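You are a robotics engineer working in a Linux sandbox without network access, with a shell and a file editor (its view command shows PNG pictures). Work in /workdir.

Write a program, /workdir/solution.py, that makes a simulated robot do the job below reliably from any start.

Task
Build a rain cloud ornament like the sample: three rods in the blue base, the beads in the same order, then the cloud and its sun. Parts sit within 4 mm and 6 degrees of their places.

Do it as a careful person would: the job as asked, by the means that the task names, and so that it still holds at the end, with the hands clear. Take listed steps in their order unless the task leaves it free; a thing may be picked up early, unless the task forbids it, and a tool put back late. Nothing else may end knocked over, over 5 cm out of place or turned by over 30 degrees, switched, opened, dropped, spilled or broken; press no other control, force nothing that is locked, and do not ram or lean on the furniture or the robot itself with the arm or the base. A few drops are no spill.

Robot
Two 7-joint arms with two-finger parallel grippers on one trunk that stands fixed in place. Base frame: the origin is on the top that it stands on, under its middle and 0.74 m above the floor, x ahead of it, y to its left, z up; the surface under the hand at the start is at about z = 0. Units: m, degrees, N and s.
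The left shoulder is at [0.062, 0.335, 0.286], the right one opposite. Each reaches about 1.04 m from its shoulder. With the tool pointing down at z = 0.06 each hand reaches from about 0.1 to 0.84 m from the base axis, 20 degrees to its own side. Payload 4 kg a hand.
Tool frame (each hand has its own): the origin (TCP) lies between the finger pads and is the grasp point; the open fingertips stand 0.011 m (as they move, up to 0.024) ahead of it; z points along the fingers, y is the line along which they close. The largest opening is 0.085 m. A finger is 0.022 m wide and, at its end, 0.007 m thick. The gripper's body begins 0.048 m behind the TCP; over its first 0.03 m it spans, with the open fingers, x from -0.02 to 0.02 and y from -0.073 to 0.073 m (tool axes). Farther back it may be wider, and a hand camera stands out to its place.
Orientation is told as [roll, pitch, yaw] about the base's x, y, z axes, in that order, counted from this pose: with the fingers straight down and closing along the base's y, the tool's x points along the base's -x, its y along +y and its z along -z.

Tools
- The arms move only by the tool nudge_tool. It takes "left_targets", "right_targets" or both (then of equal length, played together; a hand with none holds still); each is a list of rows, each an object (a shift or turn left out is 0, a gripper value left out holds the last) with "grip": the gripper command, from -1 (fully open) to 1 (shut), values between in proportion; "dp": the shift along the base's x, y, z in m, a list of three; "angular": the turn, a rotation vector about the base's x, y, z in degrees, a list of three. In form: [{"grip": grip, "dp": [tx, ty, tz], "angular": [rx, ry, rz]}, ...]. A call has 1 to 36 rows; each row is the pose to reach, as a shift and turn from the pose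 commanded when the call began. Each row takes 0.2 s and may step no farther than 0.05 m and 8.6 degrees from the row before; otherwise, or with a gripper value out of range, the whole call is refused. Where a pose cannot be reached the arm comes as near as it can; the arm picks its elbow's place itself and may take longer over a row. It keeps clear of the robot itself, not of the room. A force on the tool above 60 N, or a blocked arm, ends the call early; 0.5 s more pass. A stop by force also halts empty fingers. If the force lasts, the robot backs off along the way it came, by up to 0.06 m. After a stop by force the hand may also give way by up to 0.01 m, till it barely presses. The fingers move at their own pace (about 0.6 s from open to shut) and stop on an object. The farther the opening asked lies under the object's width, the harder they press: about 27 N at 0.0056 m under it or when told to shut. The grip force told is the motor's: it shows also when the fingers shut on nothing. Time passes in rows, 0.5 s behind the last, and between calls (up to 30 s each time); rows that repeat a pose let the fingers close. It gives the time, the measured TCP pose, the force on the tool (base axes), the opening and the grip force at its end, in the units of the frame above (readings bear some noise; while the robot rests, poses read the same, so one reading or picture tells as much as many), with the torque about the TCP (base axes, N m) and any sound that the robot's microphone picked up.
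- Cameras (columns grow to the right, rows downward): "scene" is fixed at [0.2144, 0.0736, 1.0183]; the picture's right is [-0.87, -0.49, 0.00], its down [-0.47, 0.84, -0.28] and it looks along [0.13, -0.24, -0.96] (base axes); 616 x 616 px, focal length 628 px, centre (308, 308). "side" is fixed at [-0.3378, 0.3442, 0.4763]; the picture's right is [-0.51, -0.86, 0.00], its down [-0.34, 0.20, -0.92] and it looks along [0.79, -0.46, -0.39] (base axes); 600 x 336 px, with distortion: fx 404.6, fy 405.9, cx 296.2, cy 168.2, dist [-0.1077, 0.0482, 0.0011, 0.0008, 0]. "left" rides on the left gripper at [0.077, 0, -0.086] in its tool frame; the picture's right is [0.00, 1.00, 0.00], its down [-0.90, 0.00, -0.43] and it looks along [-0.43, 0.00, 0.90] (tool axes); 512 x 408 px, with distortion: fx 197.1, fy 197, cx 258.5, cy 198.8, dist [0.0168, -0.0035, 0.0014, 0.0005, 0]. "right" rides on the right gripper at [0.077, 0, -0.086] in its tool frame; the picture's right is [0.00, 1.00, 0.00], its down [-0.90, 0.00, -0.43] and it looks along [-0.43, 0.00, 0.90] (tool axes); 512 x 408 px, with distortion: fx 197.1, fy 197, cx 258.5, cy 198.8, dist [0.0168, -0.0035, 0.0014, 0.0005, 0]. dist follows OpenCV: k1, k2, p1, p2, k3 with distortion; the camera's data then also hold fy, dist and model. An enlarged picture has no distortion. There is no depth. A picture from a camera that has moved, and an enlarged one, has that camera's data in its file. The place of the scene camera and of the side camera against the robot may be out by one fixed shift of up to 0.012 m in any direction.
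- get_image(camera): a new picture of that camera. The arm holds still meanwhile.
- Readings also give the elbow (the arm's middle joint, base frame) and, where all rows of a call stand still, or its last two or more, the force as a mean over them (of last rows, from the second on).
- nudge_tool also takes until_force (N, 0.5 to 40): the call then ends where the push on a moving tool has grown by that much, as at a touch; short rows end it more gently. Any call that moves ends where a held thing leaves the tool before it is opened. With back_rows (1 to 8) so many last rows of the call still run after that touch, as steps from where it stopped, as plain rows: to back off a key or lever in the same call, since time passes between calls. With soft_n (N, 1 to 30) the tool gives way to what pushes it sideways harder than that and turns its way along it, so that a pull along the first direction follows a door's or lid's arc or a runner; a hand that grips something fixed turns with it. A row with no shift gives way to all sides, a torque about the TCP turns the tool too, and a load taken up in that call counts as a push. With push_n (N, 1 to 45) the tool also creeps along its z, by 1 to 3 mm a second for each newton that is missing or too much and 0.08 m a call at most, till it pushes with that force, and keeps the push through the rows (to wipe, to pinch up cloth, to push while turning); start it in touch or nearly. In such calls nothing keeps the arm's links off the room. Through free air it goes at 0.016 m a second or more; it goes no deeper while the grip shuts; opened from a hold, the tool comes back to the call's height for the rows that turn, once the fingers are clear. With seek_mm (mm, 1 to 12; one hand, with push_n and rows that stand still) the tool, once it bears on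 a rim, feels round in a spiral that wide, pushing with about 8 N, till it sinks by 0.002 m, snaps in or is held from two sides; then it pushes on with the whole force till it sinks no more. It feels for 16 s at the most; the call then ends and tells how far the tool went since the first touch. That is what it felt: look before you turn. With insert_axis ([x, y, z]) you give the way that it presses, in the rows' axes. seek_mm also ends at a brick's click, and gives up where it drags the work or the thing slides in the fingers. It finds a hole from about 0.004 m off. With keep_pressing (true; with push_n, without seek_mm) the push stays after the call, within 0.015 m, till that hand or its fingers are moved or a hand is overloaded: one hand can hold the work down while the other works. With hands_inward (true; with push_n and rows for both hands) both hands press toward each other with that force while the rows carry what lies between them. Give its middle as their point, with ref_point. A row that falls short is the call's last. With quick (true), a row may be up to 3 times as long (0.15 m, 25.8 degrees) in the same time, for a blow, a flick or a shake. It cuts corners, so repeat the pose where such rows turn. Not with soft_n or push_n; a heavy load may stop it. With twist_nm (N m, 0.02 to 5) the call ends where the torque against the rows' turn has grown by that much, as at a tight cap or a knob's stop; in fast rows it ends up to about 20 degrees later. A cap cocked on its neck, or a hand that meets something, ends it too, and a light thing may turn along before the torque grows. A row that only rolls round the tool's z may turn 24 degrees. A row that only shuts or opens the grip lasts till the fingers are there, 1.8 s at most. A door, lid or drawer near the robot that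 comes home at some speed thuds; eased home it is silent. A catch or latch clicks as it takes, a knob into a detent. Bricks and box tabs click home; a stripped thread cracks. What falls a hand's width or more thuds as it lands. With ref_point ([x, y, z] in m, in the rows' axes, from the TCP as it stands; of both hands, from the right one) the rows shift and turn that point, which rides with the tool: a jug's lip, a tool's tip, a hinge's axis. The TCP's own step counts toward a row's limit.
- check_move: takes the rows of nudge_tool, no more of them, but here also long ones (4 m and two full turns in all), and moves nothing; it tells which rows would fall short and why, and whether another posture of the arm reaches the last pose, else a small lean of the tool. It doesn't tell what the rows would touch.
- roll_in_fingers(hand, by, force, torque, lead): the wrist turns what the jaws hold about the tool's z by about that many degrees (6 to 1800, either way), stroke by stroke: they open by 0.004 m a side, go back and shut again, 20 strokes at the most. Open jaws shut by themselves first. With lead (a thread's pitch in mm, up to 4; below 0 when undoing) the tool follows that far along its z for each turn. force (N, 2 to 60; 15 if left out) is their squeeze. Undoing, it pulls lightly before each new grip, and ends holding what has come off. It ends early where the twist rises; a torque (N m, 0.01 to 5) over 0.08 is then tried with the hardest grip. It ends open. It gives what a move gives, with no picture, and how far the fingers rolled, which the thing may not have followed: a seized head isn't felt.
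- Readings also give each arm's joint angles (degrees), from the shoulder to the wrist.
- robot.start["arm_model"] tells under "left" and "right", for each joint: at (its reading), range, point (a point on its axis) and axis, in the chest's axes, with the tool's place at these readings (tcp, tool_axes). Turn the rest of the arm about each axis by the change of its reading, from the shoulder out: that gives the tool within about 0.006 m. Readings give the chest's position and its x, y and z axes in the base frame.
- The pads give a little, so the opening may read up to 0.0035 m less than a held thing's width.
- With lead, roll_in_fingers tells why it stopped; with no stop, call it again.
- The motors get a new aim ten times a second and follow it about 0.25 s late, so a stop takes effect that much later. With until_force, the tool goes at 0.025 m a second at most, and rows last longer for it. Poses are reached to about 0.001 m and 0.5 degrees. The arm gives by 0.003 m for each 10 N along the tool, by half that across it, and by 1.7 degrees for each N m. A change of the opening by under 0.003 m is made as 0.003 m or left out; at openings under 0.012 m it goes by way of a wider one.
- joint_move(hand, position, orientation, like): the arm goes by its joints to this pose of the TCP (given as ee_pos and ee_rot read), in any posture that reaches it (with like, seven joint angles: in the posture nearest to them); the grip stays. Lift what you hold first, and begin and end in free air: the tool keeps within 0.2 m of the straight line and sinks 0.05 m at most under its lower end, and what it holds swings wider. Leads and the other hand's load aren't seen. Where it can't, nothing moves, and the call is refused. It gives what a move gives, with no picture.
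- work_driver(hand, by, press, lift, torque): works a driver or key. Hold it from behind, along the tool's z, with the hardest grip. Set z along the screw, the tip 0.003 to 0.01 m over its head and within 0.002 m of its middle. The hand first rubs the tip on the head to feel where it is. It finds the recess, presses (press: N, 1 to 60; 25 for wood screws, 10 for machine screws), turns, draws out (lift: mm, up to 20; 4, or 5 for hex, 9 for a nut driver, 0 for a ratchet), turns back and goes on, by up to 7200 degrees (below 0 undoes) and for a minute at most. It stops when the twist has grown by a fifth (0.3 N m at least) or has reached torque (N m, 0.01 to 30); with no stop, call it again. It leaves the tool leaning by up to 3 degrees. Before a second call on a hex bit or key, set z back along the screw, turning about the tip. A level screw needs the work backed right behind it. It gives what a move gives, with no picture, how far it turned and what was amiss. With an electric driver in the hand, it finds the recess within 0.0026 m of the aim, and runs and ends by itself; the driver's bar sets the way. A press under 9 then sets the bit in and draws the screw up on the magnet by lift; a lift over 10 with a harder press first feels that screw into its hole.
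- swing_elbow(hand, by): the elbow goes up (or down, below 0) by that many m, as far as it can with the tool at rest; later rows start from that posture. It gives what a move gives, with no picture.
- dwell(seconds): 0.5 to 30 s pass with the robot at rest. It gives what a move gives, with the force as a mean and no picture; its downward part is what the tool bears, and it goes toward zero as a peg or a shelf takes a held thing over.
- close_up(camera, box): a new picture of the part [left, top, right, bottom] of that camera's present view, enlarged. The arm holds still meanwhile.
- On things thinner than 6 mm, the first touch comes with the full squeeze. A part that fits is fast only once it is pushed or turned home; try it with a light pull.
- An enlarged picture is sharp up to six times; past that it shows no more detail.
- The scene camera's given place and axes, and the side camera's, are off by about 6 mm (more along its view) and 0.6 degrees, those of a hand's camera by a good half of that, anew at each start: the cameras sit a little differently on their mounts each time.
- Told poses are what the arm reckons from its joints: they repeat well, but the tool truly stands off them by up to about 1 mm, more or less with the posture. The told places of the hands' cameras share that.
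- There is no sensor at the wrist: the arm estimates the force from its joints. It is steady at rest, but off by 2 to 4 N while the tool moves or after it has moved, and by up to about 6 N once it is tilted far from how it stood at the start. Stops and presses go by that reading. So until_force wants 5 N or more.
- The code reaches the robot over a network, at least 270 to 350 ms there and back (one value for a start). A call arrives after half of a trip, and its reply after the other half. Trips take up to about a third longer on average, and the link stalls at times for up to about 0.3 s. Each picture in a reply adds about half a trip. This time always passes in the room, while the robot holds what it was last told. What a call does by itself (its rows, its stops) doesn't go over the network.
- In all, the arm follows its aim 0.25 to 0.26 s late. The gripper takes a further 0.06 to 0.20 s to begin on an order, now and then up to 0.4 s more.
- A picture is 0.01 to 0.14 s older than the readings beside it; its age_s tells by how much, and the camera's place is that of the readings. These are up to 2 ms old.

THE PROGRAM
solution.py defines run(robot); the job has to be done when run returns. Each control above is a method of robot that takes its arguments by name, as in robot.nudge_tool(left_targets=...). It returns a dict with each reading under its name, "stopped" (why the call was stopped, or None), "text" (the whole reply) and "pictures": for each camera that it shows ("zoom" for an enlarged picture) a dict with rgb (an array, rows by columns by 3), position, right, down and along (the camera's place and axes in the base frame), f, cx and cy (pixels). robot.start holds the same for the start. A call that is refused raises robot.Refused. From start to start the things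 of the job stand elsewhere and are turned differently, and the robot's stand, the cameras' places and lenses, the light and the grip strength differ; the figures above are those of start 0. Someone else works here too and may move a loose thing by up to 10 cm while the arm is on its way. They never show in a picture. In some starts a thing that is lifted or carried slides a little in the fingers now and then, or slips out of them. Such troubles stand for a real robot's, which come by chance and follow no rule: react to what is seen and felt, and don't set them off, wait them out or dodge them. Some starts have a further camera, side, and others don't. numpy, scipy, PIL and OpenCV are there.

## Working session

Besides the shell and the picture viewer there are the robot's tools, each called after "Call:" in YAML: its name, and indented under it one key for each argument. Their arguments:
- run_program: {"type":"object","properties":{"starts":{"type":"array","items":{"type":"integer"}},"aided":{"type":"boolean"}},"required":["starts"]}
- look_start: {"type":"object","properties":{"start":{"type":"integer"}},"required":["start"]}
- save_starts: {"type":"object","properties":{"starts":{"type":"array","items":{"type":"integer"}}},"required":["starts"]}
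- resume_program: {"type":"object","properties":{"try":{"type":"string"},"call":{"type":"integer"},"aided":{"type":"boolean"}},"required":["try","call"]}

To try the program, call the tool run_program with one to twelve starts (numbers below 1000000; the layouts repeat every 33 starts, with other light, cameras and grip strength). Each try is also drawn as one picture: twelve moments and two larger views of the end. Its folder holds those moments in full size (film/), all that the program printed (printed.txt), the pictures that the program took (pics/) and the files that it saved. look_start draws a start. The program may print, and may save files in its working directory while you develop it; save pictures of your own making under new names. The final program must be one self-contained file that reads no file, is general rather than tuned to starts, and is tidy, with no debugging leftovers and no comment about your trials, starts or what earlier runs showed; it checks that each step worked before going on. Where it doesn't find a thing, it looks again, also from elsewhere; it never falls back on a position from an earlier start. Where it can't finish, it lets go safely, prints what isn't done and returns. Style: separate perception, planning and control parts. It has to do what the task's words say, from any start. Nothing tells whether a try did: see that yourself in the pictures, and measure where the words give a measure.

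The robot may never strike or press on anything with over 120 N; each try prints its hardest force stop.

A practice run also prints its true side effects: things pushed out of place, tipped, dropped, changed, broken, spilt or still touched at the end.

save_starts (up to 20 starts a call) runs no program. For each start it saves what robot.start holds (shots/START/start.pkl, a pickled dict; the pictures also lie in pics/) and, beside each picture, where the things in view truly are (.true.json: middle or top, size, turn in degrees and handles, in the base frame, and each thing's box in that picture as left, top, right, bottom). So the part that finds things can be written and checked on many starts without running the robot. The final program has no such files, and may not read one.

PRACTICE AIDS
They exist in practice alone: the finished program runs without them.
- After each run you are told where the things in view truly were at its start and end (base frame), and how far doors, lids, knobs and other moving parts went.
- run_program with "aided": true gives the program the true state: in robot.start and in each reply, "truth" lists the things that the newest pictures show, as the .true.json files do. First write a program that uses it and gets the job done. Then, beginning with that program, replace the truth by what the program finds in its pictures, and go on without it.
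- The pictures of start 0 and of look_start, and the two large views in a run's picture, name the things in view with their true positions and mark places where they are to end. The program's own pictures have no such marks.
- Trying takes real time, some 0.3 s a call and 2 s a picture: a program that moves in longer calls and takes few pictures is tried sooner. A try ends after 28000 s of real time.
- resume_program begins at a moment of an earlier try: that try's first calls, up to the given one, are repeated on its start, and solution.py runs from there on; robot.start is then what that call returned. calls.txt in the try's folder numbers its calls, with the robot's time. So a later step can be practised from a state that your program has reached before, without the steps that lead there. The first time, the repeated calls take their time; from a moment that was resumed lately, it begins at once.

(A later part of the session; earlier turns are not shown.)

```bash
cd /workdir && cat src/12_scene.py
```

```text
def colours(tones):
    """Which of these tones are blue, teal, warm (like wood), yellow (brass and sun) or plain grey."""
    red, green, blue = np.moveaxis(tones, -1, 0)
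    cool = np.maximum(green, blue) - red > 0.27
    return {"blue": cool & (blue - green > 0.1), "teal": cool & (blue - green <= 0.1),
            "warm": red - blue > 0.19, "yellow": green - blue - 1.5 * np.abs(red - green) > 0.19,
            "grey": ~cool & (red - blue < 0.09) & (red < np.log(245))}


def colour_cast(views):
    """The tint of the grey table, as the commonest tint of the least warm pixels."""
    tones = np.log(np.vstack([view.rgb[::6, ::6].reshape(-1, 3) for view in views]) + 8)
    tints = tones - tones[:, 1:2]
    warmth = tints[:, 0] - tints[:, 2]
    cast = np.zeros(3)
    for window in (0.2, 0.12, 0.08, 0.06):
        cast = np.median(tints[np.abs(warmth - (cast[0] - cast[2])) < window], axis=0)
    return cast


CELL = 4 * MM
PLAN = np.dstack(np.meshgrid(np.arange(-0.32, 1.0, CELL), np.arange(-1.0, 0.9, CELL), 0.0))


def plan_share(views, colour, height):
    """For each cell of the table plan at a height, the share of its views that see this colour."""
    votes, seen = np.zeros((2, *PLAN.shape[:2]), np.float32)
    for view in views:
        framed = view.frames(PLAN + height * UP, 1)
        votes += framed & colours(view.tones(PLAN + height * UP))[colour]
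        seen += framed
    return votes / np.maximum(seen, 1)


def open_table(views):
    """Points that span the wide grey areas in the views: table, and therefore free of walls."""
    margin = 0.05
    core = ndimage.distance_transform_edt(plan_share(views, "grey", 0.0) > 0.4) * CELL > margin
    labels = ndimage.label(core)[0]
    core &= np.bincount(labels.ravel())[labels] > 150
    if not core.any():
        return np.empty((0, 2))
    return (cv2.convexHull(np.float32(PLAN[core][:, :2])) + circle(0, 0, margin, 24)).reshape(-1, 2)


def outline(points):
    """The sides of the convex area around points, each as its normal and distance."""
    corners = cv2.approxPolyDP(cv2.convexHull(np.float32(points)), 0.004, True)[:, 0]
    normals = unit(np.roll(corners, -1, axis=0) - corners)[:, ::-1] * [1, -1]
    return np.c_[normals, (normals * corners).sum(axis=1)]


def peaks(scores, floor, spacing):
    """The cells of the local maxima above a floor, best first."""
    cells = np.argwhere((scores > floor) & (scores >= ndimage.maximum_filter(scores, 2 * spacing + 1)))
    kept = []
    for cell in sorted(map(tuple, cells), key=lambda cell: -scores[cell]):
        if all(np.abs(np.subtract(cell, other)).max() > spacing for other in kept):
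            kept.append(cell)
    return kept


def patches(share, half_sizes):
    """The likeliest poses on the table of a rectangle that stands out in a plan of one colour."""
    span = int(length(np.array(half_sizes)) / CELL) + 5
    offsets = np.dstack(np.meshgrid(*[np.arange(-span, span + 1) * CELL] * 2))
    yaws, scores = np.arange(0, 180, 7.5), []
    for yaw in yaws:
        beyond = (np.abs(offsets @ turn(z=yaw)[:2, :2]) - half_sizes).max(axis=2)
        inside, around = beyond <= 0, (beyond > CELL) & (beyond < 4 * CELL)
        scores.append(cv2.filter2D(share, -1, inside / inside.sum() - around / around.sum()))
    best = np.argmax(scores, axis=0)
    return [shift(*PLAN[cell]) @ turn(z=yaws[best[cell]]) for cell in peaks(np.max(scores, axis=0), 0.2, 6)[:30]]


def bead_colour(pose, views):
    """The colour that most of a bead's flanks show."""
    votes = {"white": 0.0, "blue": 0.0, "teal": 0.0}
    middle = place(pose, (0, 0, 13 * MM))
    for view in views:
        ring = middle + circle(0, 0, 6 * MM, 16) @ view.pose[:3, :2].T
        seen = colours(view.tones(ring[None])[0])
        seen["white"] = ~seen["blue"] & ~seen["teal"]
        for colour in votes:
            votes[colour] += (seen[colour] & view.shows(ring)).sum()
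    return max(votes, key=votes.get)


def lettered_side(pose, views):
    """-1 or 1 for the long side of a base that bears the lettering; 0 where the views don't tell."""
    evidence = 0.0
    for side, view in itertools.product((-1, 1), views):
        face = place(pose, (grid((50, 5), 1, np.eye(3)[::2]) + (0, side * 36, 15)) * MM)
        squareness = side * unit(view.pose[:3, 3] - face.mean(axis=0)) @ pose[:3, 1]
        if squareness > 0.25 and view.shows(face).all():
            red = view.tones(face[None])[0, :, 0]
            low, high = np.percentile(red, (15, 85))
            evidence += side * squareness * np.clip((high - low - 0.4) / 0.15, -1, 1)
    return int(np.sign(evidence)) if abs(evidence) > 0.2 else 0


def locate_bead(centre, floor, views, reach, step):
    """The best match of a bead near a point, be it upright, upside down or on its side."""
    upright = shift(centre[0], centre[1], floor)
    inverted = upright @ shift(z=BEAD_HEIGHT) @ turn(x=180)
    lying = [upright @ turn(z=yaw) @ RESTS["bead"][1] for yaw in range(0, 360, 10)]
    standing = Freedom((50, 50, 1), (1, 1, 0.1))
    matches = [locate(SHAPES["bead"], guesses, views, freedom, reach, step) for guesses, freedom in
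               (([upright], standing), ([inverted], standing), (lying, Freedom((50, 50, 1), (4, 4, 20))))]
    return max(zip(matches, (0.04, -0.04, 0)), key=lambda pair: pair[0].quality + pair[1])[0]


def locate_fallen(kind, spot, view):
    """The best match of a part that rests in any way, or leans on something, across a spot."""
    reach, step, yaws = {"rod": (66, 3, range(0, 180, 4)), "cloud": (65, 5, range(0, 360, 10)),
                         "sun": (27, 1.5, range(0, 360, 8))}[kind]
    matches = [locate(SHAPES[kind], [shift(*spot) @ turn(z=yaw) @ rest for yaw in yaws], [view], FALLEN,
                      reach * MM, step * MM) for rest in RESTS[kind]]
    for match in matches:
        core = thing_balls(kind, match.pose)[:, :3]
        fitting = view.frames(core) if kind == "cloud" else colours(view.tones(core[None]))["yellow"]
        match.quality *= min(1, 2.5 * fitting.mean())
    return max(matches, key=lambda match: match.quality)


def pin_down(kind, pose, views):
    """The exact match of a fallen part, from a rough pose and close views from two places."""
    middle = Thing(kind, pose).middle
    yaws = range(0, 360, 5) if kind == "sun" else np.arange(-15, 16, 1.5)  # the sun's rays all look alike
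    guesses = [swung(pose, middle, yaw * UP) for yaw in yaws]
    pose = locate(SHAPES[kind], guesses, views[:1], FALLEN, 0.024, 1.2 * MM).pose
    middle = Thing(kind, pose).middle
    sight, along = unit(middle - views[0].pose[:3, 3]), pose[:3, 0 if kind == "cloud" else 2]
    across = unit(np.cross(sight, along))
    pose = locate(SHAPES[kind], [swung(pose, middle, tilt * across) for tilt in range(-28, 29, 4)], views, FALLEN,
                  (0.04, 0.05 * (kind == "rod")), 1.2 * MM, np.array([sight, along])).pose
    middle = Thing(kind, pose).middle
    return max((refine(SHAPES[kind], swung(pose, middle, 4 * tilt * across), views, FALLEN,
                       (5 * depth * sight + 1.5 * slide * along) * MM, 1.5 * MM)
                for tilt, depth, slide in itertools.product((-1, 0, 1), repeat=3)), key=lambda match: match.quality)


def locate_held(load, views):
    """The match, in the tool frame, of a held thing that may have slid or turned between the pads."""
    shape, slide, aside, swing, tips = {"bead": ("bead", 8, 5, 15, (-8, 0, 8)), "rod": ("rod ends", 14, 0.3, 3, (0,)),
                                        "cloud": ("cloud", 12, 5, 9, (0,)), "sun": ("sun", 12, 5, 9, (0,))}[load.kind]
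    tool = views[-1].tool
    for view in views:
        view.tool = tool  # the load rides with the camera; only the background differs
    pads = tool @ shift(z=0.012) @ turn(y=bearing(-tool[2, [2, 0]]))  # its z points downhill
    guesses = [pads @ shift(z=slide * 0.6 * MM) @ turn(tip, angle) @ inverse(pads) @ tool @ load.pose
               for angle in np.linspace(-swing, swing, 9) for tip in tips]
    squareness = 0.5 + max(tips) / 2
    freedom = Freedom((aside, 1, 20), (squareness, swing / 3, squareness), pads)
    match = locate(SHAPES[shape], guesses, views, freedom, (aside * MM, slide * MM), 0.7 * MM, pads[:3, [0, 2]].T)
    match.pose = inverse(tool) @ match.pose
    return match


SUPPORTS = ("board", "holder", "base")


class Scene:
    """What is known of the table: its things, the robot's fixed parts and the room's outline."""

    # Colour, height and half sizes (mm) by which each large thing shows in the table plan.
    PATCHES = {"sample": ("blue", 60, (75, 36)), "base": ("blue", 22, (75, 36)), "holder": ("warm", 18, (85, 65)),
               "board": ("warm", 9, (75, 75)), "cloud": ("warm", 42, (62, 6))}
    COUNTS = {"sample": 1, "base": 1, "holder": 1, "board": 1, "cloud": 1, "sun": 1, "rod": 3, "bead": 9}

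    def __init__(self, fixed, open_points):
        self.fixed, self.things, self.open_points = fixed, [], open_points

    def all(self, *kinds):
        return [thing for thing in self.things if thing.kind in kinds]

    def one(self, kind):
        return next(iter(self.all(kind)), None)

    def loose(self, kind, colour=None):
        return [thing for thing in self.all(kind) if thing.seat is None and colour in (None, thing.colour)]

    def near(self, point, kinds, distance):
        """The things of some kinds, but for fitted parts, within a distance of a point; nearest first."""
        gaps = {thing: Room(thing_solids([thing]), NO_WALLS).gaps(point[None, None], 0.0)[0]
                for thing in self.all(*kinds) if thing.seat is None}
        return [thing for thing in sorted(gaps, key=gaps.get) if gaps[thing] < distance]

    def forget(self, thing):
        """Drops a thing, and what rests on it, from what is known."""
        riders = [part for part in self.all("bead", "rod", "sun") if part.seat is None
                  and thing in self.near(part.pose[:3, 3], SUPPORTS, 0.01)]
        self.things = [other for other in self.things if other is not thing and other not in riders]

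    def add(self, thing):
        """Takes in a thing. Beads that were placed without knowing that it may bear them are dropped."""
        self.things.append(thing)
        for bead in self.loose("bead"):
            if thing in self.near(bead.middle, SUPPORTS, 0.012):
                self.forget(bead)
        self.update(thing, thing.pose)
        self.widen(place(thing.pose, SHAPES[thing.kind].edges[::5, 0])[:, :2])

    def update(self, thing, pose):
        """Moves a thing, and the parts fitted to it; a lying thing is kept from sinking into its floor."""
        thing.pose = pose
        if thing.lean > 45 and thing.kind != "bead":
            balls = thing_balls(thing.kind, pose)
            thing.pose = raised(pose, np.clip((self.floor(balls[:, :3]) + balls[:, 3] - balls[:, 2]).max(), 0, 4 * MM))
        for part in self.things if thing.kind == "base" else ():
            if part.seat is not None:
                part.pose = pose @ part.seat

    def widen(self, points):
        self.open_points = cv2.convexHull(np.float32(np.r_[self.open_points, points]))[:, 0]

    def room(self, without=(), extra=(), leeway=0.0):
        """Walls are taken to rise wherever the open table ends, except at the robot's own back."""
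        walls = outline(self.open_points)
        walls[:, 2] += leeway + 0.15 * (walls[:, 0] < -0.5)
        solids = thing_solids([thing for thing in self.things if thing not in without])
        return Room(self.fixed + solids + list(extra), walls)

    def floor(self, points):
        """The height of what a loose thing would rest on at each point."""
        height = np.zeros(np.shape(points)[:-1])
        for pose, half, rounding in thing_solids(self.all(*SUPPORTS)):
            if not rounding:
                over = (np.abs(place(inverse(pose), points))[..., :2] < half[:2]).all(axis=-1)
                height = np.maximum(height, over * (pose[2, 3] + half[2]))
        return height

    def on_table(self, points, margin):
        sides = outline(self.open_points)
        return (points[..., :2] @ sides[:, :2].T < sides[:, 2] + margin).all(axis=-1)

    def in_sight(self, point, view, without=()):
        """Whether a point is in a view with nothing known in front of it."""
        sight = np.linspace(point, view.pose[:3, 3], 80)[None]
        return view.shows(point[None])[0] and self.room(without, leeway=1).gaps(sight, 0.0)[0] > 2 * MM

    def round_spots(self, views):
        """The middles of whatever looks like a bead and is nothing known, likeliest first."""
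        cells = np.dstack(np.meshgrid(*[np.arange(PLAN[0, 0, k], PLAN[-1, -1, k], CELL / 2) for k in (0, 1)], 0.0))
        cells[..., 2] = self.floor(cells) + 12 * MM
        on_table, roundness = self.on_table(cells, 0.15), np.zeros(cells.shape[:2])
        for view in views:
            framed = view.frames(cells) & on_table
            roundness[framed] = np.maximum(roundness[framed], ball_scores(view, cells[framed], 12.4 * MM))
        spots = [cells[cell] for cell in peaks(roundness, 0.42, 4)[:60]]
        return [spot for spot in spots if any(self.in_sight(spot, view) for view in views)]

    def large_spots(self, kind, views):
        """Rough matches for a large thing that stands on the table, best first."""
        colour, height, half_sizes = self.PATCHES[kind]
        spots = [patch for patch in patches(plan_share(views, colour, height * MM), np.multiply(half_sizes, MM))
                 if not self.near(patch[:3, 3], self.PATCHES, 5 * MM)
                 and any(self.in_sight(place(patch, (0, 0, height * MM)), view, self.fitted()) for view in views)]
        matches = [locate(SHAPES[kind], [spot @ turn(z=flip + yaw) for flip in (0, 180) for yaw in range(-9, 10, 3)],
                          views, RESTING, 0.021, 3 * MM) for spot in spots[:5]]
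        return best_first(match for match in matches if not self.near(match.pose[:3, 3], self.PATCHES, 5 * MM))

    def fallen_spots(self, kind, views):
        """Rough matches, best first, for a fallen part: it is sought where edges of nothing known gather."""
        cells, matches = PLAN + (self.floor(PLAN)[..., None] + 6 * MM) * UP, []
        for view in (view.without_edges(self.things) for view in views):
            marks = view.crests * np.minimum(view.contrast / 12, 1) ** 2
            if kind != "cloud":
                marks *= ndimage.binary_dilation(colours(np.log(view.rgb + 8) - view.camera.cast)["yellow"])
            density = sample_at(cv2.GaussianBlur(marks, (0, 0), 14), view.project(cells)) * self.on_table(cells, 0.0)
            spots = [cells[cell] for cell in peaks(density, 0.008, 9) if self.in_sight(cells[cell], view)]
            matches += [locate_fallen(kind, spot, view) for spot in spots[:3]]
        return best_first(match for match in matches if not self.near(Thing(kind, match.pose).middle, ["sample"], MM))

    def fitted(self):
        return [thing for thing in self.things if thing.seat is not None]


def ball_scores(view, centres, radius):
    """How well the outline of a ball at each centre lies on the edges of a view."""
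    if not len(centres):
        return np.zeros(0)
    sight = unit(centres - view.pose[:3, 3])
    down = unit(np.cross(sight, view.pose[:3, 0]))
    right = np.cross(down, sight)
    field, scores = view.spread_edges(1.7), np.zeros(len(centres))
    for x, y in circle(0, 0, 1, 14):
        pixels = np.clip(np.rint(view.project(centres + radius * (x * right + y * down))), 0, view.size - 1).astype(int)
        scores += field[pixels[:, 1], pixels[:, 0]] @ (x * x - y * y, 2 * x * y)
    return scores / 14


def calibrate(view):
    """Sets a camera's seat on its hand from a view of the open fingers; tells whether that worked."""
    camera = view.pose
    view.screens = view.screens[:0]
    guesses = [shift(*(camera[:3, 2] * depth)) @ view.tool for depth in np.arange(-14, 15, 2) * MM]
    match = locate(SHAPES["fingers"], guesses, [view], Freedom((5, 5, 7), (0.5, 0.5, 0.5), camera),
                   0.012, 0.8 * MM, camera[:3, :2].T)
    if match.quality > 0.6:
        view.camera.mount = inverse(match.pose) @ camera
    return match.quality > 0.6
```

```bash
cd /workdir && cat src/20_planning.py
```

```text
# ======================================================================================
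# Planning
# ======================================================================================


class Arm:
    """Kinematics of one arm, in the posture with the elbow straight above its reach."""

    LOW = np.array([-170, -100, -175, 12, -150, 12, -163])
    HIGH = np.array([170, 120, 175, 142, 150, 112, 163])

    def __init__(self, model, chest):
        points = np.array(model["point"]) + chest
        self.side = -np.sign(model["axis"][0][2])
        self.shoulder = np.array([*points[0, :2], points[1, 2]])
        self.links = length(np.diff([*points[1::2], np.add(model["tcp"], chest)], axis=0))

    def chain(self, joints):
        """Elbows, wrists and tool poses for rows of joint angles."""
        q = np.atleast_2d(joints) * [-self.side, 1, self.side, 1, self.side, 1, self.side]
        upper = Rotation.from_euler("ZY", q[:, :2], degrees=True).as_matrix()
        fore = upper @ Rotation.from_euler("ZY", q[:, 2:4], degrees=True).as_matrix()
        tool = fore @ Rotation.from_euler("ZYZ", q[:, 4:] + [0, 0, 180], degrees=True).as_matrix()
        elbows = self.shoulder + self.links[0] * upper[:, :, 2]
        wrists = elbows + self.links[1] * fore[:, :, 2]
        poses = np.tile(np.eye(4), (len(q), 1, 1))
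        poses[:, :3, :3] = tool
        poses[:, :3, 3] = wrists + self.links[2] * tool[:, :, 2]
        return elbows, wrists, poses

    def joints(self, poses):
        """Rows of joint angles for tool poses; out of reach, the elbow comes out straight."""
        poses = np.reshape(poses, (-1, 4, 4))
        upper, fore, hand = self.links
        wrist = poses[:, :3, 3] - hand * poses[:, :3, 2] - self.shoulder
        pan = np.arctan2(wrist[:, 1], wrist[:, 0])
        cosine = (length(wrist) ** 2 - upper ** 2 - fore ** 2) / (2 * upper * fore)
        bend = np.arccos(np.clip(cosine, -1, 1))
        stoop = (np.arctan2(length(wrist[:, :2]), wrist[:, 2])
                 - np.arctan2(fore * np.sin(bend), upper + fore * np.cos(bend)))
        forearm = Rotation.from_euler("ZY", np.c_[pan, stoop + bend]).as_matrix()
        rest = forearm.transpose(0, 2, 1) @ poses[:, :3, :3] * [-1, -1, 1]
        return np.degrees(np.c_[-self.side * pan, stoop, 0 * pan, bend,
                                self.side * np.arctan2(rest[:, 1, 2], rest[:, 0, 2]),
                                np.arccos(np.clip(rest[:, 2, 2], -1, 1)),
                                self.side * np.arctan2(rest[:, 2, 1], -rest[:, 2, 0])])

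    def slack(self, joints):
        """Degrees left to the nearest joint limit, for each row."""
        return np.minimum(joints - self.LOW, self.HIGH - joints).min(axis=-1)


def fingertip_reach(opening):
    """How far the fingertips stand ahead of the TCP: they swing on a link as they close."""
    return np.sqrt(0.0575 ** 2 - (opening / 2 - 0.0057) ** 2) - 0.033


def hand_balls(opening):
    """The hand and wrist as balls (x, y, z, radius) in the tool frame."""
    half, tip = opening / 2 / MM, fingertip_reach(opening) / MM
    side = [(x, half + 3.5, tip - 3.7 - 6 * k, 3.7) for x in (-7.5, -2.5, 2.5, 7.5) for k in range(6)]
    side += [(x, half + y, tip - 0.5, 0.6) for x in (-10.5, 10.5) for y in (0.5, 6.5)]
    side += [(0, half + 7.5, tip - 13 - 7 * k, 7.5) for k in range(5)]
    for x in (-1, 1):
        side += list(np.linspace((5 * x, half + 25, tip - 51, 10), (5 * x, 53 + 0.3 * half, -74, 10), 6))
        side += list(np.linspace((12 * x, half + 6, tip - 64, 8), (12 * x, 14, -80, 8), 5))
        side += [(6 * x, half + 11, tip - 48, 10), (3 * x, 6, -60, 12), (3 * x, 18, -62, 12)]
    side += [(0, 24, -86, 21), (60, 24, -155, 26)]
    ring = np.radians(np.arange(15, 180, 30))
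    side += [(26 * np.cos(a), 26 * np.sin(a), -112, 13) for a in ring]
    middle = [(-43, 0, -97, 21), (-43, 0, -112, 21), (81, 0, -100, 21), (55, 0, -118, 12), (0, 0, -140, 40)]
    middle += [(0, 0, z, 46) for z in range(-175, -320, -28)]
    return np.vstack([side, np.multiply(side, [1, -1, 1, 1]), middle]) * MM


def finger_balls(opening):
    balls = hand_balls(opening)
    return balls[balls[:, 2] > -0.075]


def thing_balls(kind, pose):
    """A thing as balls, in the frame in which its pose is given."""
    balls = []
    for middle, half, rounding in SOLIDS[kind]:
        core = np.array(half) - min(half)
        spans = [np.linspace(-h, h, int(h / 4) + 1 + (h > 0)) for h in core]
        points = place(pose, (np.array(list(itertools.product(*spans))) + middle) * MM)
        balls.append(np.c_[points, np.full(len(points), (rounding + min(half)) * MM)])
    return np.vstack(balls)


def thing_solids(things):
    return [(thing.pose @ shift(*np.multiply(middle, MM)), np.multiply(half, MM), rounding * MM)
            for thing in things for middle, half, rounding in SOLIDS[thing.kind]]


def capsule(start, end, radius):
    way = np.subtract(end, start)
    pose = shift(*(start + way / 2)) @ turn(z=bearing(way)) @ turn(y=angle_between(way, UP))
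    return pose, np.array([0, 0, length(way) / 2]), radius


def column_solids(arm):
    return [capsule(arm.shoulder * [1, 1, 0], arm.shoulder, 0.053), (shift(*arm.shoulder), np.zeros(3), 0.078)]


def arm_solids(arm, joints):
    (elbow,), (wrist,), (tool,) = arm.chain(joints)
    return [capsule(arm.shoulder, elbow, 0.08), capsule(elbow, wrist, 0.075),
            capsule(wrist, place(tool, (0, 0, -0.12)), 0.07),
            (tool @ shift(0.022, 0, -0.08), np.array([0.06, 0.055, 0.085]), 0.04)]


MAST_SOLIDS = [capsule(np.array([-0.01, 0, 0.1]), np.array([-0.15, 0, 0.9]), 0.03),
               (shift(0, 0, 0.02), np.array([0.005, 0.005, 0.02]), 0.042),
               (shift(-0.025, 0, 0.09), np.array([0.09, 0.022, 0.008]), 0.01)]


NO_WALLS = [(1, 0, np.inf)]


class Room:
    """What an arm has to keep clear of: rounded boxes, and walls as (normal, distance)."""

    def __init__(self, solids, walls):
        self.frames = np.array([inverse(pose)[:3] for pose, _, _ in solids], np.float32)
        self.halves = np.array([half for _, half, _ in solids], np.float32)
        self.roundings = np.array([rounding for _, _, rounding in solids], np.float32)
        self.walls = np.array(walls, np.float32)

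    def admit(self, points, radii, gap):
        """Moves the walls out where these balls are nearer to them than gap."""
        extent = (points[..., :2] @ self.walls[:, :2].T + radii[:, None]).max(axis=(0, 1))
        self.walls[:, 2] = np.maximum(self.walls[:, 2], extent + gap)

    def gaps(self, points, radii):
        """For each set of balls (sets x balls x 3), the least distance to anything."""
        flat = points.reshape(-1, 3).T.astype(np.float32)
        nearest = (self.walls[:, 2:] - self.walls[:, :2] @ flat[:2]).min(axis=0)
        for frame, half, rounding in zip(self.frames, self.halves, self.roundings):
            beyond = np.maximum(np.abs(frame[:, :3] @ flat + frame[:, 3:]) - half[:, None], 0)
            nearest = np.minimum(nearest, np.sqrt(np.einsum("ij,ij->j", beyond, beyond)) - rounding)
        return (nearest.reshape(points.shape[:2]) - radii).min(axis=1)


class Space:
    """The poses and paths that are open to one arm, with its hand and load given as balls."""

    TRAVEL_GAP = 0.025

    def __init__(self, arm, balls, room):
        self.arm, self.balls, self.room = arm, balls, room

    def behind_fingers(self):
        """The same space for all of the arm but its fingers."""
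        return Space(self.arm, self.balls[self.balls[:, 2] < -0.05], self.room)

    def body(self, joints):
        """The middles, for each row of joint angles, and the radii of the balls of hand and limbs."""
        elbows, wrists, poses = self.arm.chain(joints)
        points = np.concatenate([self.balls[:, :3] @ poses[:, :3, :3].transpose(0, 2, 1) + poses[:, None, :3, 3],
                                 np.linspace((self.arm.shoulder + elbows) / 2, elbows, 5, axis=1),
                                 np.linspace(elbows, wrists, 8, axis=1)], axis=1)
        return points, np.r_[self.balls[:, 3], np.full(5, 0.08), np.linspace(0.08, 0.055, 8)]

    def gaps(self, joints):
        """The least distance of arm, hand and load to anything, for rows of joint angles."""
        points, radii = self.body(joints)
        table = (points[:, :, 2] - radii).min(axis=1)
        from_column = points[:, :len(self.balls)] - self.arm.shoulder
        from_column[:, :, 2] = np.maximum(from_column[:, :, 2], 0)
        column = (length(from_column) - self.balls[:, 3]).min(axis=1) - 0.07
        return np.minimum.reduce([self.room.gaps(points, radii), table, column])


class Route:
    """Finds joint waypoints between two postures; near either end it may be as tight as it is there."""

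    def __init__(self, space, start, end):
        self.space, self.arm, self.start, self.end = space, space.arm, start, end
        ends = np.array([start, end])
        space.room.admit(*space.body(ends), Space.TRAVEL_GAP + 0.002)
        self.end_points, self.end_gaps = self.arm.chain(ends)[2][:, :3, 3], space.gaps(ends)

    def _free(self, start, end):
        count = int((np.abs(end - start) * [1, 1, 1, 1, 0.5, 0.5, 0.2]).max() / 1.2) + 2
        joints = np.linspace(start, end, count)
        distances = length(self.arm.chain(joints)[2][:, None, :3, 3] - self.end_points)
        needed = np.minimum((self.end_gaps - 0.003 + 0.15 * distances).min(axis=1), Space.TRAVEL_GAP)
        return (self.space.gaps(joints) >= needed).all()

    def _lifted(self, joints, height):
        """These joints with the tool raised to a height, and drawn in as far as that needs."""
        pose = self.arm.chain(joints)[2][0]
        pose[2, 3] = max(pose[2, 3], height)
        inward = unit((self.arm.shoulder - pose[:3, 3]) * [1, 1, 0])
        options = self.arm.joints([shift(*(inward * way)) @ pose for way in (0, 0.05, -0.05, 0.1, -0.1, 0.2)])
        usable = (self.arm.slack(options) >= min(0, self.arm.slack(joints))) & (np.abs(options - joints).max(axis=1) < 120)
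        return options[usable][0] if usable.any() else joints

    def find(self):
        """The waypoints, or None."""
        start, end = self.start, self.end
        tucked = [np.r_[joints[0], -8, 0, 132, 0, 56, joints[6]] for joints in (start, end)]
        for between, height in itertools.product(([], tucked), (0.0, 0.12, 0.2, 0.26, 0.32, 0.38, 0.44)):
            way = [start, self._lifted(start, height), *between, self._lifted(end, height), end]
            if all(self._free(a, b) for a, b in zip(way, way[1:])):
                return self._shortened(way)
        way = self._explore(start, end)
        return way and self._shortened(way)

    def _explore(self, start, end):
        """Grows a tree of free moves from either end until the two can be joined."""
        random = np.random.default_rng(0)
        trees = [[[start]], [[end]]]
        for attempt in range(1200):
            tree, other = trees[attempt % 2], trees[1 - attempt % 2]
            branch = tree[random.integers(len(tree))]
            node = np.clip(branch[-1] + random.normal(0, [20, 12, 0, 12, 20, 20, 50]) * random.random(),
                           self.arm.LOW, self.arm.HIGH)
            node = self._lifted(node, random.uniform(0.0, 0.45))
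            if not self._free(branch[-1], node):
                continue
            tree.append(branch + [node])
            partner = min(other, key=lambda way: length((way[-1] - node)[:6]))
            if self._free(node, partner[-1]):
                way = tree[-1] + partner[::-1]
                return way[::-1] if attempt % 2 else way
        return None

    def _shortened(self, way):
        kept, at = [way[0]], 0
        while at < len(way) - 1:
            at = next(k for k in range(len(way) - 1, at, -1)
                      if k == at + 1 or self._free(way[at], way[k]))
            kept.append(way[at])
        return kept


@dataclass
class Hold:
    """A way to hold a thing: its pose in the tool frame, and its width between the pads."""
    pose: np.ndarray
    width: float
    cost: float
    grazing: bool  # the thing is so thin that the fingers have to feel for what it lies on


def pinch(frame, tilt, width, cost, inset, aside=0.0, grazing=False):
    """The hold from above a frame of the thing, across its y, with the camera tilted up by tilt."""
    tool = frame @ TOOL_DOWN @ turn(y=tilt) @ shift(-aside, 0, inset - fingertip_reach(width))
    return Hold(inverse(tool), width, cost, grazing)


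def low_pinch(frame, tilt, width, cost, slant, depth, aside):
    """A pinch whose lowest corner reaches depth below the frame while the tool slants so much."""
    aside *= -np.clip(slant / 25, -1, 1)
    inset = (depth - (11 * MM - abs(aside)) * abs(np.sin(np.radians(slant)))) / np.cos(np.radians(slant))
    return pinch(frame, tilt, width, cost, inset, aside, depth < 3 * MM)


def bead_holds(lean):
    belly = shift(z=BEAD_BELLY)
    if lean < 30:
        return [low_pinch(belly, tilt, 25 * MM, cost, tilt, 7.3 * MM, 2.5 * MM)
                for tilt, cost in ((12, 0), (0, 0), (24, 1), (-12, 0.7), (-24, 2), (34, 3))]
    across = [low_pinch(belly, side * tilt, 25 * MM, abs(tilt - lean) / 30, side * (tilt - lean), 9.3 * MM, 3.5 * MM)
              for tilt in (106, 90, 78, 66, 56, 124, 143, 160, 180) if abs(tilt - lean) < 58 for side in (1, -1)]
    ends = [low_pinch(shift(z=BEAD_HEIGHT / 2) @ turn(x=end), tilt, 28 * MM, 2, tilt, 6 * MM, 0)
            for end in (90, -90) for tilt in (0, 20, -20)]
    return across + ends


def cloud_holds(lean):
    if lean < 45:
        return [pinch(shift(x * MM, 0, z * MM) @ turn(z=yaw), tilt, 15 * MM, abs(x) / 25 + abs(tilt - 12) / 20, 14 * MM)
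                for x, z in ((-3, 36), (-30, 40), (25, 28), (52, 26), (-55, 26))
                for tilt in (12, 0, 24, -12, 40, -30) for yaw in (180, 0)]
    return [low_pinch(shift(x * MM, 0, height / 2) @ turn(x=face) @ turn(z=yaw), tilt, height, abs(x) / 40 + abs(tilt) / 15,
                      tilt, 5.6 * MM, 0)
            for x, height in ((-21, 58.5 * MM), (59, 36.5 * MM))
            for face in (90, -90) for yaw in (0, 180) for tilt in (0, 20, -20, 40, -40)]


def rod_holds(lean):
    """A lying rod is best taken with the camera on the side of its long end."""
    if lean < 30:
        return [pinch(shift(z=112 * MM), tilt, 6 * MM, abs(tilt) / 12, 16 * MM) for tilt in (0, 10, -10, 20, -20, 35, -35)]
    return [low_pinch(shift(z=z * MM), side * (90 - slant), 6 * MM, (112 - z) / 20 + abs(slant - 30) / 20 + 2 * (side + 1),
                      -side * slant, 2.2 * MM, 7 * MM)
            for side in (-1, 1) for z in (112, 92, 72) for slant in (30, 45, 15, 0)]


def sun_holds(lean):
    if lean < 30:
        return [pinch(shift(z=44 * MM), tilt, 6 * MM, abs(tilt) / 12, 14 * MM) for tilt in (0, 10, -10, 20, -20, 35, -35)]
    return [low_pinch(shift(z=39 * MM) @ turn(y=skew) @ turn(z=90), side * (90 - slant), 39.5 * MM,
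                      abs(skew) / 30 + slant / 20, -side * slant, 2.2 * MM, 7 * MM)
            for skew in (15, -15, 45, -45) for slant in (0, 15, 30) for side in (-1, 1)]


def holds(thing):
    """The ways in which a thing, as it stands or lies, may be taken."""
    return {"bead": bead_holds, "cloud": cloud_holds, "rod": rod_holds, "sun": sun_holds}[thing.kind](thing.lean)


def likenesses(kind, step=15):
    """The turns that leave a thing looking the same; for a round thing, so many degrees apart."""
    return np.array([turn(z=yaw) for yaw in range(0, 360, {"sun": 180, "cloud": 360}.get(kind, step))])


def effort(joints, other):
    """A small cost for the way between postures."""
    return np.abs(joints - other).max(axis=-1) / 150


def descent_costs(space, tools, rise, posture):
    """For each tool pose, how awkward it is to come straight down to it; infinite if impossible."""
    heights = np.r_[0, np.linspace(6 * MM, max(rise, 6 * MM), int(rise / 0.02) + 2)]
    poses = np.array([shift(z=height) for height in heights]) @ tools[:, None]
    joints = space.arm.joints(poses).reshape(len(tools), len(heights), 7)
    slack = space.arm.slack(joints).min(axis=1)
    costs = np.full(len(tools), np.inf)
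    usable = np.flatnonzero((slack > 0) & (np.ptp(joints, axis=1).max(axis=1) < 60))
    if len(usable):
        usable = usable[space.gaps(joints[usable, 0]) > 0.2 * MM]
    if len(usable):
        gaps = space.gaps(joints[usable, 1:].reshape(-1, 7)).reshape(len(usable), -1).min(axis=1)
        roomy = space.behind_fingers().gaps(joints[usable][:, [0, -1]].reshape(-1, 7)).reshape(-1, 2).min(axis=1)
        awkward = (6 * np.exp(-gaps / (2.5 * MM)) + 4 * np.exp(-roomy / (12 * MM)) + 3 * np.exp(-slack[usable] / 6)
                   + np.abs(joints[usable, 0, 6]) / 400 + effort(joints[usable, -1], posture))
        costs[usable] = np.where((gaps > 0.8 * MM) & (roomy > 3 * MM), awkward, np.inf)
    return costs


@dataclass
class Goal:
    """Poses at which a thing may be let go, all at one cost, and the height of the way in from above."""
    poses: np.ndarray
    cost: float
    rise: float


@dataclass
class Transfer:
    cost: float
    thing: Thing
    hold: Hold
    opening: float
    pick: np.ndarray


RELEASE_GAP = 8 * MM
PICK_RISE = 0.065


def plan_put(arm, room, grasp, width, goals, posture):
    """The cost of the best way to bring a held thing to one of its goals, and its pose there."""
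    space = Space(arm, hand_balls(width + RELEASE_GAP), room)
    best = np.inf, None
    for goal in goals:
        if goal.cost < best[0] - 0.7:
            costs = goal.cost + descent_costs(space, goal.poses @ inverse(grasp), goal.rise, posture)
            best = min(best, (costs.min(), goal.poses[costs.argmin()]), key=lambda option: option[0])
    return best


def plan_transfer(arm, room, thing, goals, posture, step=15):
    """The best way for an arm to take a thing so that it can bring it to a goal, or None."""
    best, turns = None, likenesses(thing.kind, step)
    if thing.kind == "rod":
        turns = np.r_[turns, shift(z=ROD_LENGTH) @ turn(x=180) @ turns]
    for hold in holds(thing):
        if best and hold.cost > best.cost - 1:
            continue
        tools = thing.pose @ turns @ inverse(hold.pose)
        picks = []
        for spare, penalty in ((16 * MM, 0), (9 * MM, 0.7), (4 * MM, 2.5)):
            costs = penalty + descent_costs(Space(arm, hand_balls(hold.width + spare), room), tools, PICK_RISE, posture)
            costs += np.abs(tools[:, 2, 1]) * 6
            picks.append((costs.min(), hold.width + spare, tools[costs.argmin()]))
        pick_cost, opening, pick = min(picks, key=lambda option: option[0])
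        if np.isfinite(pick_cost):
            cost = hold.cost + pick_cost + plan_put(arm, room, hold.pose, hold.width, goals, arm.joints(pick)[0])[0]
            if cost < (best.cost if best else np.inf):
                best = Transfer(cost, thing, hold, opening, pick)
    return best


@dataclass(eq=False)
class Seat:
    """A part's place in the ornament: its pose in the base's frame, and how far it slides in."""
    kind: str
    colour: str
    pose: np.ndarray
    entry: float

    HOVER = 14 * MM

    def goals(self, base):
        """A bead may be let go on its rod above its place where the hand can't follow it down."""
        lifts = np.array([0, 4, 12, 20, 30, 40, 48] if self.kind == "bead" else [0]) * MM
        return [Goal(raised(base @ self.pose, lift) @ likenesses(self.kind), lift / 0.03, self.entry + self.HOVER - lift)
                for lift in lifts if lift == 0 or lift < self.entry - 0.03]

    def mouth(self):
        """Points, in the base's frame, all around what the part goes into or onto."""
        rods = HOLES if self.kind == "cloud" else HOLES[np.abs(HOLES[:, 0] - self.pose[0, 3]) < MM]
        tips = [(x, 0, ROD_TOP - below * MM) for x in rods[:, 0] for below in (-2, 15)]
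        middles = tips if self.kind in ("bead", "cloud") else [place(self.pose, (0, 0, self.entry))]
        ring = np.c_[circle(0, 0, (10 if self.kind == "sun" else 6) * MM, 6), np.zeros(6)]
        return np.vstack([middle + ring for middle in middles])

    def __str__(self):
        return f"{self.colour} {self.kind}".strip()


def plan_seats(order):
    """All seats in the order of work, given the beads' colours rod by rod from the bottom up."""
    rods = (1, 0, 2)
    seats = [Seat("rod", "", shift(*HOLES[rod]) @ shift(z=-HOLE_DEPTH), HOLE_DEPTH) for rod in rods]
    seats += [Seat("bead", order[rod][level], bead_seat(rod, level), ROD_TOP - bead_seat(rod, level)[2, 3])
              for rod in rods for level in range(3)]
    return seats + [Seat("cloud", "", CLOUD_SEAT, POCKET_DEPTH), Seat("sun", "", CLOUD_SEAT @ SUN_IN_CLOUD, SLOT_DEPTH)]


def free_spots(room, arms, count):
    """Poses on the table with the most room around them, well within reach of both arms."""
    cells = PLAN[::4, ::4]
    gaps = room.gaps(cells.reshape(-1, 1, 3) + 0.01 * UP, 0.0).reshape(cells.shape[:2])
    reaches = np.array([length((cells - arm.shoulder)[..., :2]) for arm in arms])
    scores = np.minimum(gaps, 0.09) - 0.15 * np.abs(reaches - 0.45).max(axis=0)
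    ahead = cells[..., 0] > arms[0].shoulder[0] + 0.08
    return [shift(*cells[cell]) for cell in peaks(np.where(ahead & (gaps > 0.04), scores, -1), -0.5, 4)[:count]]


def free_rests(kind, room, arms):
    """Poses in which a part could rest on free spots of the table, facing every way."""
    poses = [spot @ turn(z=yaw) @ rest for spot in free_spots(room, arms, 3) for rest in RESTS[kind]
             for yaw in range(0, 1 if rest is RESTS["bead"][0] else 360, 40)]
    balls = np.array([thing_balls(kind, pose) for pose in poses])
    return [pose for pose, own in zip(poses, balls) if room.gaps(own[None, :, :3], own[:, 3])[0] > 0.015]


def resting_goals(kind, pose, cost):
    return [Goal(raised(pose, lift * MM) @ likenesses(kind), cost + lift, PICK_RISE) for lift in (0.5, 2)]


def plan_look(space, posture, point, distance, azimuths, slant):
    """The cost and the joint angles of the best place from which the hand's camera sees a point.

    The camera stands off the vertical by about slant, toward about one of the azimuths.
    """
    options = list(itertools.product(azimuths, (0, -20, 20, -40, 40), (0, -12, 12), (1, 1.3, 1.7), range(0, 360, 45)))
    poses = np.array([shift(*point) @ turn(z=azimuth + swerve) @ turn(y=slant + nod) @ TOOL_DOWN @ turn(z=roll)
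                      @ shift(-MOUNT[0, 3], 0, -MOUNT[2, 3] - distance * farther)
                      for azimuth, swerve, nod, farther, roll in options])
    joints = space.arm.joints(poses)
    costs = (np.abs(np.array(options)[:, 1:4]) @ [1 / 20, 1 / 12, 3]
             + effort(joints, posture) + np.exp(-space.arm.slack(joints) / 6))
    costs[space.arm.slack(joints) <= 0] = np.inf
    for index in np.argsort(costs)[:np.isfinite(costs).sum()]:
        eye = place(poses[index], MOUNT[:3, 3])
        sight = np.linspace(point + unit(eye - point) * 0.06, eye, 24)[None]
        if space.room.gaps(sight, 0.0)[0] > 0.012 and space.gaps(joints[index])[0] > 0.03:
            return costs[index], joints[index]
    return np.inf, None


def high_posture(arm, inward, stoop=-5, bend=80, nod=0, roll=0):
    """Joint angles with the hand hanging high over the table, panned toward the other arm by inward."""
    return np.array([arm.side * np.sign(arm.shoulder[1]) * inward, stoop, 0, bend, 0, 180 - stoop - bend - nod, roll], float)
```

```bash
cd /workdir && cat src/30_control.py; cat build.sh dev/job_slip.py dev/slips.sh dev/why.py dev/ed.py
```

```text
# ======================================================================================
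# Control
# ======================================================================================

WIDE_OPEN = 0.085


class Hand:
    """One arm with its gripper and camera: sends the orders and keeps the newest readings."""

    def __init__(self, robot, name):
        self.robot, self.name = robot, name
        self.arm = Arm(robot.start["arm_model"][name], np.array(robot.start["chest position"]))
        self.camera = Camera(MOUNT, np.zeros(3))
        self.lens = robot.get_image(camera=name)["pictures"][name]
        self.load = None  # the thing that is held, with its pose in the tool frame
        self._read(robot.start)
        self.aim = self.pose

    def _read(self, reply):
        self.pose = shift(*reply[f"{self.name}_ee_pos"])
        self.pose[:3, :3] = (Rotation.from_euler("xyz", reply[f"{self.name}_ee_rot"], degrees=True).as_matrix()
                             @ TOOL_DOWN[:3, :3])
        self.joints = np.array(reply[f"{self.name}_joint angles"])
        self.opening = reply[f"{self.name}_grip_width"]
        self.stopped = reply["stopped"]

    def follow(self, poses, opening=None, **options):
        """Plays poses as rows; tells whether they all ran without a stop."""
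        for first in range(0, len(poses), 36):
            batch = poses[first:first + 36]
            rows = [{"dp": (pose[:3, 3] - self.aim[:3, 3]).tolist(), "angular": turn_between(self.aim, pose).tolist()}
                    for pose in batch]
            if opening is not None:
                rows[0]["grip"] = float(np.clip(1 - 2 * opening / WIDE_OPEN, -1, 1))
            self._read(self.robot.nudge_tool(**{f"{self.name}_targets": rows}, **options))
            if self.stopped or length(self.pose[:3, 3] - batch[-1][:3, 3]) > 6 * MM:
                self.aim = self.pose
                return False
            self.aim = batch[-1]
        return True

    def move(self, pose, step=0.025, **options):
        return self.follow(straight_line(self.aim, pose, step), **options)

    def feel(self, pose, step, force=7):
        """Moves slowly and stops at a touch; tells whether it got there without one."""
        return self.move(pose, step, until_force=force)

    def grip(self, opening):
        self.follow([self.aim], opening)

    def posture(self):
        """The joint angles for the present pose with the elbow set upright."""
        joints = self.arm.joints(self.aim)[0]
        joints[6] += 360 * round((self.joints[4] + self.joints[6] - joints[4] - joints[6]) / 360)
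        return joints

    def set_posture(self, joints):
        pose = self.arm.chain(joints)[2][0]
        angles = Rotation.from_matrix((pose @ TOOL_DOWN)[:3, :3]).as_euler("xyz", degrees=True)
        try:
            self._read(self.robot.joint_move(hand=self.name, position=pose[:3, 3].tolist(),
                                             orientation=angles.tolist(), like=joints.tolist()))
        except self.robot.Refused:
            count = int(np.abs(joints - self.posture()).max() / 5) + 2
            poses = [self.aim, *self.arm.chain(np.linspace(self.posture(), joints, count)[1:])[2]]
            return self.follow([row for pair in zip(poses, poses[1:]) for row in straight_line(*pair)])
        self.aim = self.pose if self.stopped else pose
        return not self.stopped

    def travel(self, way):
        """Goes along joint waypoints, in legs over which the tool stays near the straight line."""
        for start, end in zip(way, way[1:]):
            for legs in itertools.count(int(np.abs(end - start).max() / 160) + 1):
                points = self.arm.chain(np.linspace(start, end, 2 * legs + 1))[2][:, :3, 3]
                bulges = points[1::2] - (points[:-1:2] + points[2::2]) / 2
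                if length(bulges).max() < 0.12 and bulges[:, 2].min() > -0.03:
                    break
            if not all(self.set_posture(joints) for joints in np.linspace(start, end, legs + 1)[1:]):
                return False
        return True

    def view(self, box):
        """A view of a part of the camera's picture. Later moves count from the pose that it tells."""
        picture = self.robot.close_up(camera=self.name, box=[int(edge) for edge in box])["pictures"]["zoom"]
        view = View(picture, self.camera, self.opening, self.pose[:3, 3])
        note(hand=self.name, tcp=self.pose[:3, 3], opening=self.opening, mount=self.camera.mount, cast=self.camera.cast)  # DEV
        self.aim = view.tool
        return view

    def view_of(self, points, margin):
        """A view enlarged to just hold some points and a margin around them."""
        local = place(inverse(self.pose @ self.camera.mount), np.reshape(points, (-1, 3)))
        scales = self.lens["f"] / np.maximum(local[:, 2:], 0.03)
        size = np.array(self.lens["rgb"].shape[1::-1])
        pixels = np.clip(local[:, :2] * scales + (self.lens["cx"], self.lens["cy"]), 0, size)
        low, high = (pixels - margin * scales).min(axis=0), (pixels + margin * scales).max(axis=0)
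        half = np.clip(((high - low) / size).max(), 1 / 6, 1) * size / 2
        middle = np.clip((low + high) / 2, half, size - half)
        return self.view([*(middle - half), *(middle + half)])

    def view_of_load(self):
        return self.view_of(outline_points(self.load.kind, self.pose @ self.load.pose), 0.012)

    def would_see(self, poses, points):
        """For each tool pose, the share of the points that the camera would see past fingers and load."""
        balls = np.r_[finger_balls(self.opening), thing_balls(self.load.kind, self.load.pose)]
        field = 0.46 * np.array(self.lens["rgb"].shape[1::-1]) / self.lens["f"]
        shares = []
        for pose in poses:
            local = place(inverse(pose @ self.camera.mount), points)
            framed = (np.abs(local[:, :2]) < field * local[:, 2:]).all(axis=1)
            shares.append((framed & in_the_open(self.camera.mount[:3, 3], place(inverse(pose), points), balls)).mean())
        return np.array(shares)

    def panorama(self):
        """Two overlapping views of all that the camera sees beyond the fingers."""
        height, width = self.lens["rgb"].shape[:2]
        return [self.view([left * width, 0, (left + 0.53) * width, 0.53 * height]) for left in (0, 0.47)]


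class Arms:
    """Moves either hand through the scene, the other arm making way."""

    def __init__(self, hands, scene):
        self.hands, self.scene = hands, scene

    def other(self, hand):
        return self.hands[1 - self.hands.index(hand)]

    def room(self, hand, without=(), leeway=0.0, other_postures=()):
        other = self.other(hand).arm
        limbs = [solid for joints in other_postures for solid in arm_solids(other, joints)]
        return self.scene.room(without, column_solids(other) + limbs, leeway)

    def space(self, hand, **options):
        balls = hand_balls(hand.opening)
        if hand.load:
            balls = np.vstack([balls, thing_balls(hand.load.kind, hand.load.pose)])
        return Space(hand.arm, balls, self.room(hand, **options))

    def draw_in(self, hand):
        """Brings a hand from where it starts up and toward its own shoulder, which no wall can bar."""
        outward = (hand.aim[:3, 3] - hand.arm.shoulder) * (1, 1, 0)
        above = raised(hand.aim, 0.04)
        high = shift(*(unit(outward) * min(0, 0.36 - length(outward)))) @ raised(hand.aim, 0.44 - hand.aim[2, 3])
        hand.follow(straight_line(hand.aim, above) + straight_line(above, high), WIDE_OPEN)
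        hand.set_posture(np.clip(hand.posture(), Arm.LOW, Arm.HIGH))
        hand.travel([hand.posture(), np.r_[hand.posture()[0], high_posture(hand.arm, 0)[1:]]])

    def make_way(self, idle, postures, outward=False):
        """Parks the idle arm clear of postures of the other, unless it is clear already; or else turned outward."""
        beside = Room([solid for joints in postures for solid in arm_solids(self.other(idle).arm, joints)], NO_WALLS)
        space = self.space(idle)
        if beside.gaps(*space.body(idle.joints))[0] > 0.09 and not outward:
            return
        parks = np.array([high_posture(idle.arm, inward, *form) for inward in range(-105, 1 if outward else 120, 15)
                          for form in ((-5, 80), (-8, 118), (-8, 50, 28))])
        parks = np.r_[[idle.joints], parks[space.gaps(parks) > 0.015]]
        points, radii = space.body(parks)
        clearances = np.minimum([beside.gaps(points[:, :count], radii[:count]) for count in (len(space.balls), None)], 0.25)
        costs = 0.1 * effort(parks, idle.joints) - clearances.mean(axis=0)
        costs[0] += 1 if outward else -0.02
        for index in itertools.takewhile(bool, np.argsort(costs)[:4]):
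            way = self._route(idle, parks[index])
            if way:
                idle.travel(way)
                return

    def _route(self, hand, joints):
        way = Route(self.space(hand, other_postures=[self.other(hand).joints]), hand.posture(), joints).find()
        if not way: note('NO WAY', hand.name, hand.posture(), joints)  # DEV
        return way

    def go(self, hand, joints):
        for outward in (False, True):
            self.make_way(self.other(hand), np.linspace(hand.posture(), joints, 6)[1:], outward)
            way = self._route(hand, joints) if np.abs(hand.joints - joints).max() > 1 else [joints]
            if way:
                break
        if not way or not hand.travel(way):
            raise Setback(f"the {hand.name} arm did not get through")

    def go_to(self, hand, pose):
        """Goes to a tool pose: in a straight line if it is close by."""
        if length(pose[:3, 3] - hand.aim[:3, 3]) > 0.02 or length(turn_between(hand.aim, pose)) > 8:
            self.go(hand, hand.arm.joints(pose)[0])
        elif not hand.move(pose):
            raise Setback(f"the {hand.name} hand was stopped")

    def withdraw(self, hand, height=0.2):
        """Lifts a hand straight up, as far toward a height as it is free to go."""
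        space = self.space(hand, leeway=1, other_postures=[self.other(hand).joints])
        poses = straight_line(hand.aim, raised(hand.aim, max(height - hand.aim[2, 3], 0.0)), 0.02)
        joints = hand.arm.joints(poses)
        gaps = space.gaps(joints)
        free = (hand.arm.slack(joints) > -3) & (gaps >= min(gaps[0], 0.01) - MM)
        hand.follow(poses[:np.append(free, False).argmin()])
#!/bin/bash
# build.sh dev [extra files] | final
cd /workdir
if [ "$1" = final ]; then cat src/*.py | grep -v '# DEV$' > solution.py
else shift; cat src/*.py "$@" dev/wrap.py > solution.py; fi
python -m py_compile solution.py && (python -m pyflakes solution.py 2>/dev/null; wc -l solution.py)


_rng = None; _done = set(); _line_up = Builder.line_up; _seats = plan_seats
def plan_seats(order): return [s for s in _seats(order) if s.kind != 'bead' or WITH_BEADS]
def _slip(self, hand, seat):
    global _rng
    base = self.scene.one('base').pose
    _rng = _rng or np.random.default_rng(int(abs(base[0, 3]) * 1e6))
    if id(seat) not in _done and abs(hand.load.pose[2, 2]) > 0.8 and _rng.random() < CHANCE[seat.kind]:
        _done.add(id(seat))
        way = unit((base[:3, 3] - hand.aim[:3, 3]) * (1, 1, 0))
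        here = raised(hand.aim, _rng.uniform(0, 0.04)); far = _rng.uniform(0.03, 0.12)
        poses = straight_line(here, shift(*(way * far)) @ here, 0.025)
        if self.arms.space(hand).gaps(hand.arm.joints(poses)).min() < 0.015: poses = [raised(here, 0.02), raised(shift(*(way * 0.02)) @ here, 0.04)]
        rows = [{"dp": (p[:3, 3] - hand.aim[:3, 3]).tolist()} for p in [here] + poses]
        rows[max(len(rows) - 3, 0)]['grip'] = float(1 - 2 * min(hand.opening + 0.014, 0.085) / WIDE_OPEN)
        hand._read(hand.robot.nudge_tool(**{f"{hand.name}_targets": rows})); hand.aim = hand.pose
        hand.grip(0.0); raise Setback(f'DEV DROP {seat}')
    _done.add(id(seat))
    return _line_up(self, hand, seat)
Builder.line_up = _slip
WITH_BEADS = False; CHANCE = dict(rod=0.4, cloud=1, sun=1, bead=0)
for d in runs/$1*; do echo == $d; sed -n '/SETBACK/,$p' $d/notes.txt | grep -v "near\|as was ask\|measure base\|mouth rod\|scan \|seated? [a-z]* 0.[0-2]\|lean 0$\|in holder [a-z]* 0.[0-3]" | sed 's/ t=[0-9]* cpu=[0-9]*//; s/  */ /g' | cut -c1-85 | head -${N:-40}; done
import sys; sys.path.insert(0,'dev')
from mock import *
def at(run,i):
    c=calls(run); st,_,op=logged(run); sc=[n['scene'] for n in c[i]['notes'] if 'scene' in n][0]
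    return builder(st,[S.Thing(*t) for t in sc],op)
def why(b,thing,goals):
    for h in b.hands:
        room=b.arms.room(h,[thing])
        for hold in S.holds(thing):
            tools=thing.pose@S.likenesses(thing.kind)@S.inverse(hold.pose); sp=S.Space(h.arm,S.hand_balls(hold.width+.009),room)
            j=h.arm.joints(tools); ok=h.arm.slack(j)>0; g=sp.gaps(j); g2=sp.behind_fingers().gaps(j)
            c=S.descent_costs(sp,tools,S.PICK_RISE,h.posture())
            print(h.name,round(hold.cost,1),'slant',round(S.angle_between(tools[0][:3,2],-S.UP)),'ik',ok.sum(),'gap',(g[ok].max()*1000).round(1) if ok.any() else None,'roomy',(g2[ok].max()*1000).round(1) if ok.any() else None,'pick',c.min().round(1),'put',round(S.plan_put(h.arm,room,hold.pose,hold.width,goals,h.posture())[0],1))
def rep(p,*pairs):
    p='/workdir/src/'+p; s=open(p).read()
    for a,b in zip(pairs[::2],pairs[1::2]):
        assert s.count(a)==1,(p,s.count(a),a[:80]); s=s.replace(a,b)
    open(p,'w').write(s)
def block(p,start,end,new):
    p='/workdir/src/'+p; s=open(p).read(); assert s.count(start)==1,(p,s.count(start),start)
    i=s.index(start); j=s.index(end,i+1) if end else len(s); open(p,'w').write(s[:i]+new+s[j:])
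```

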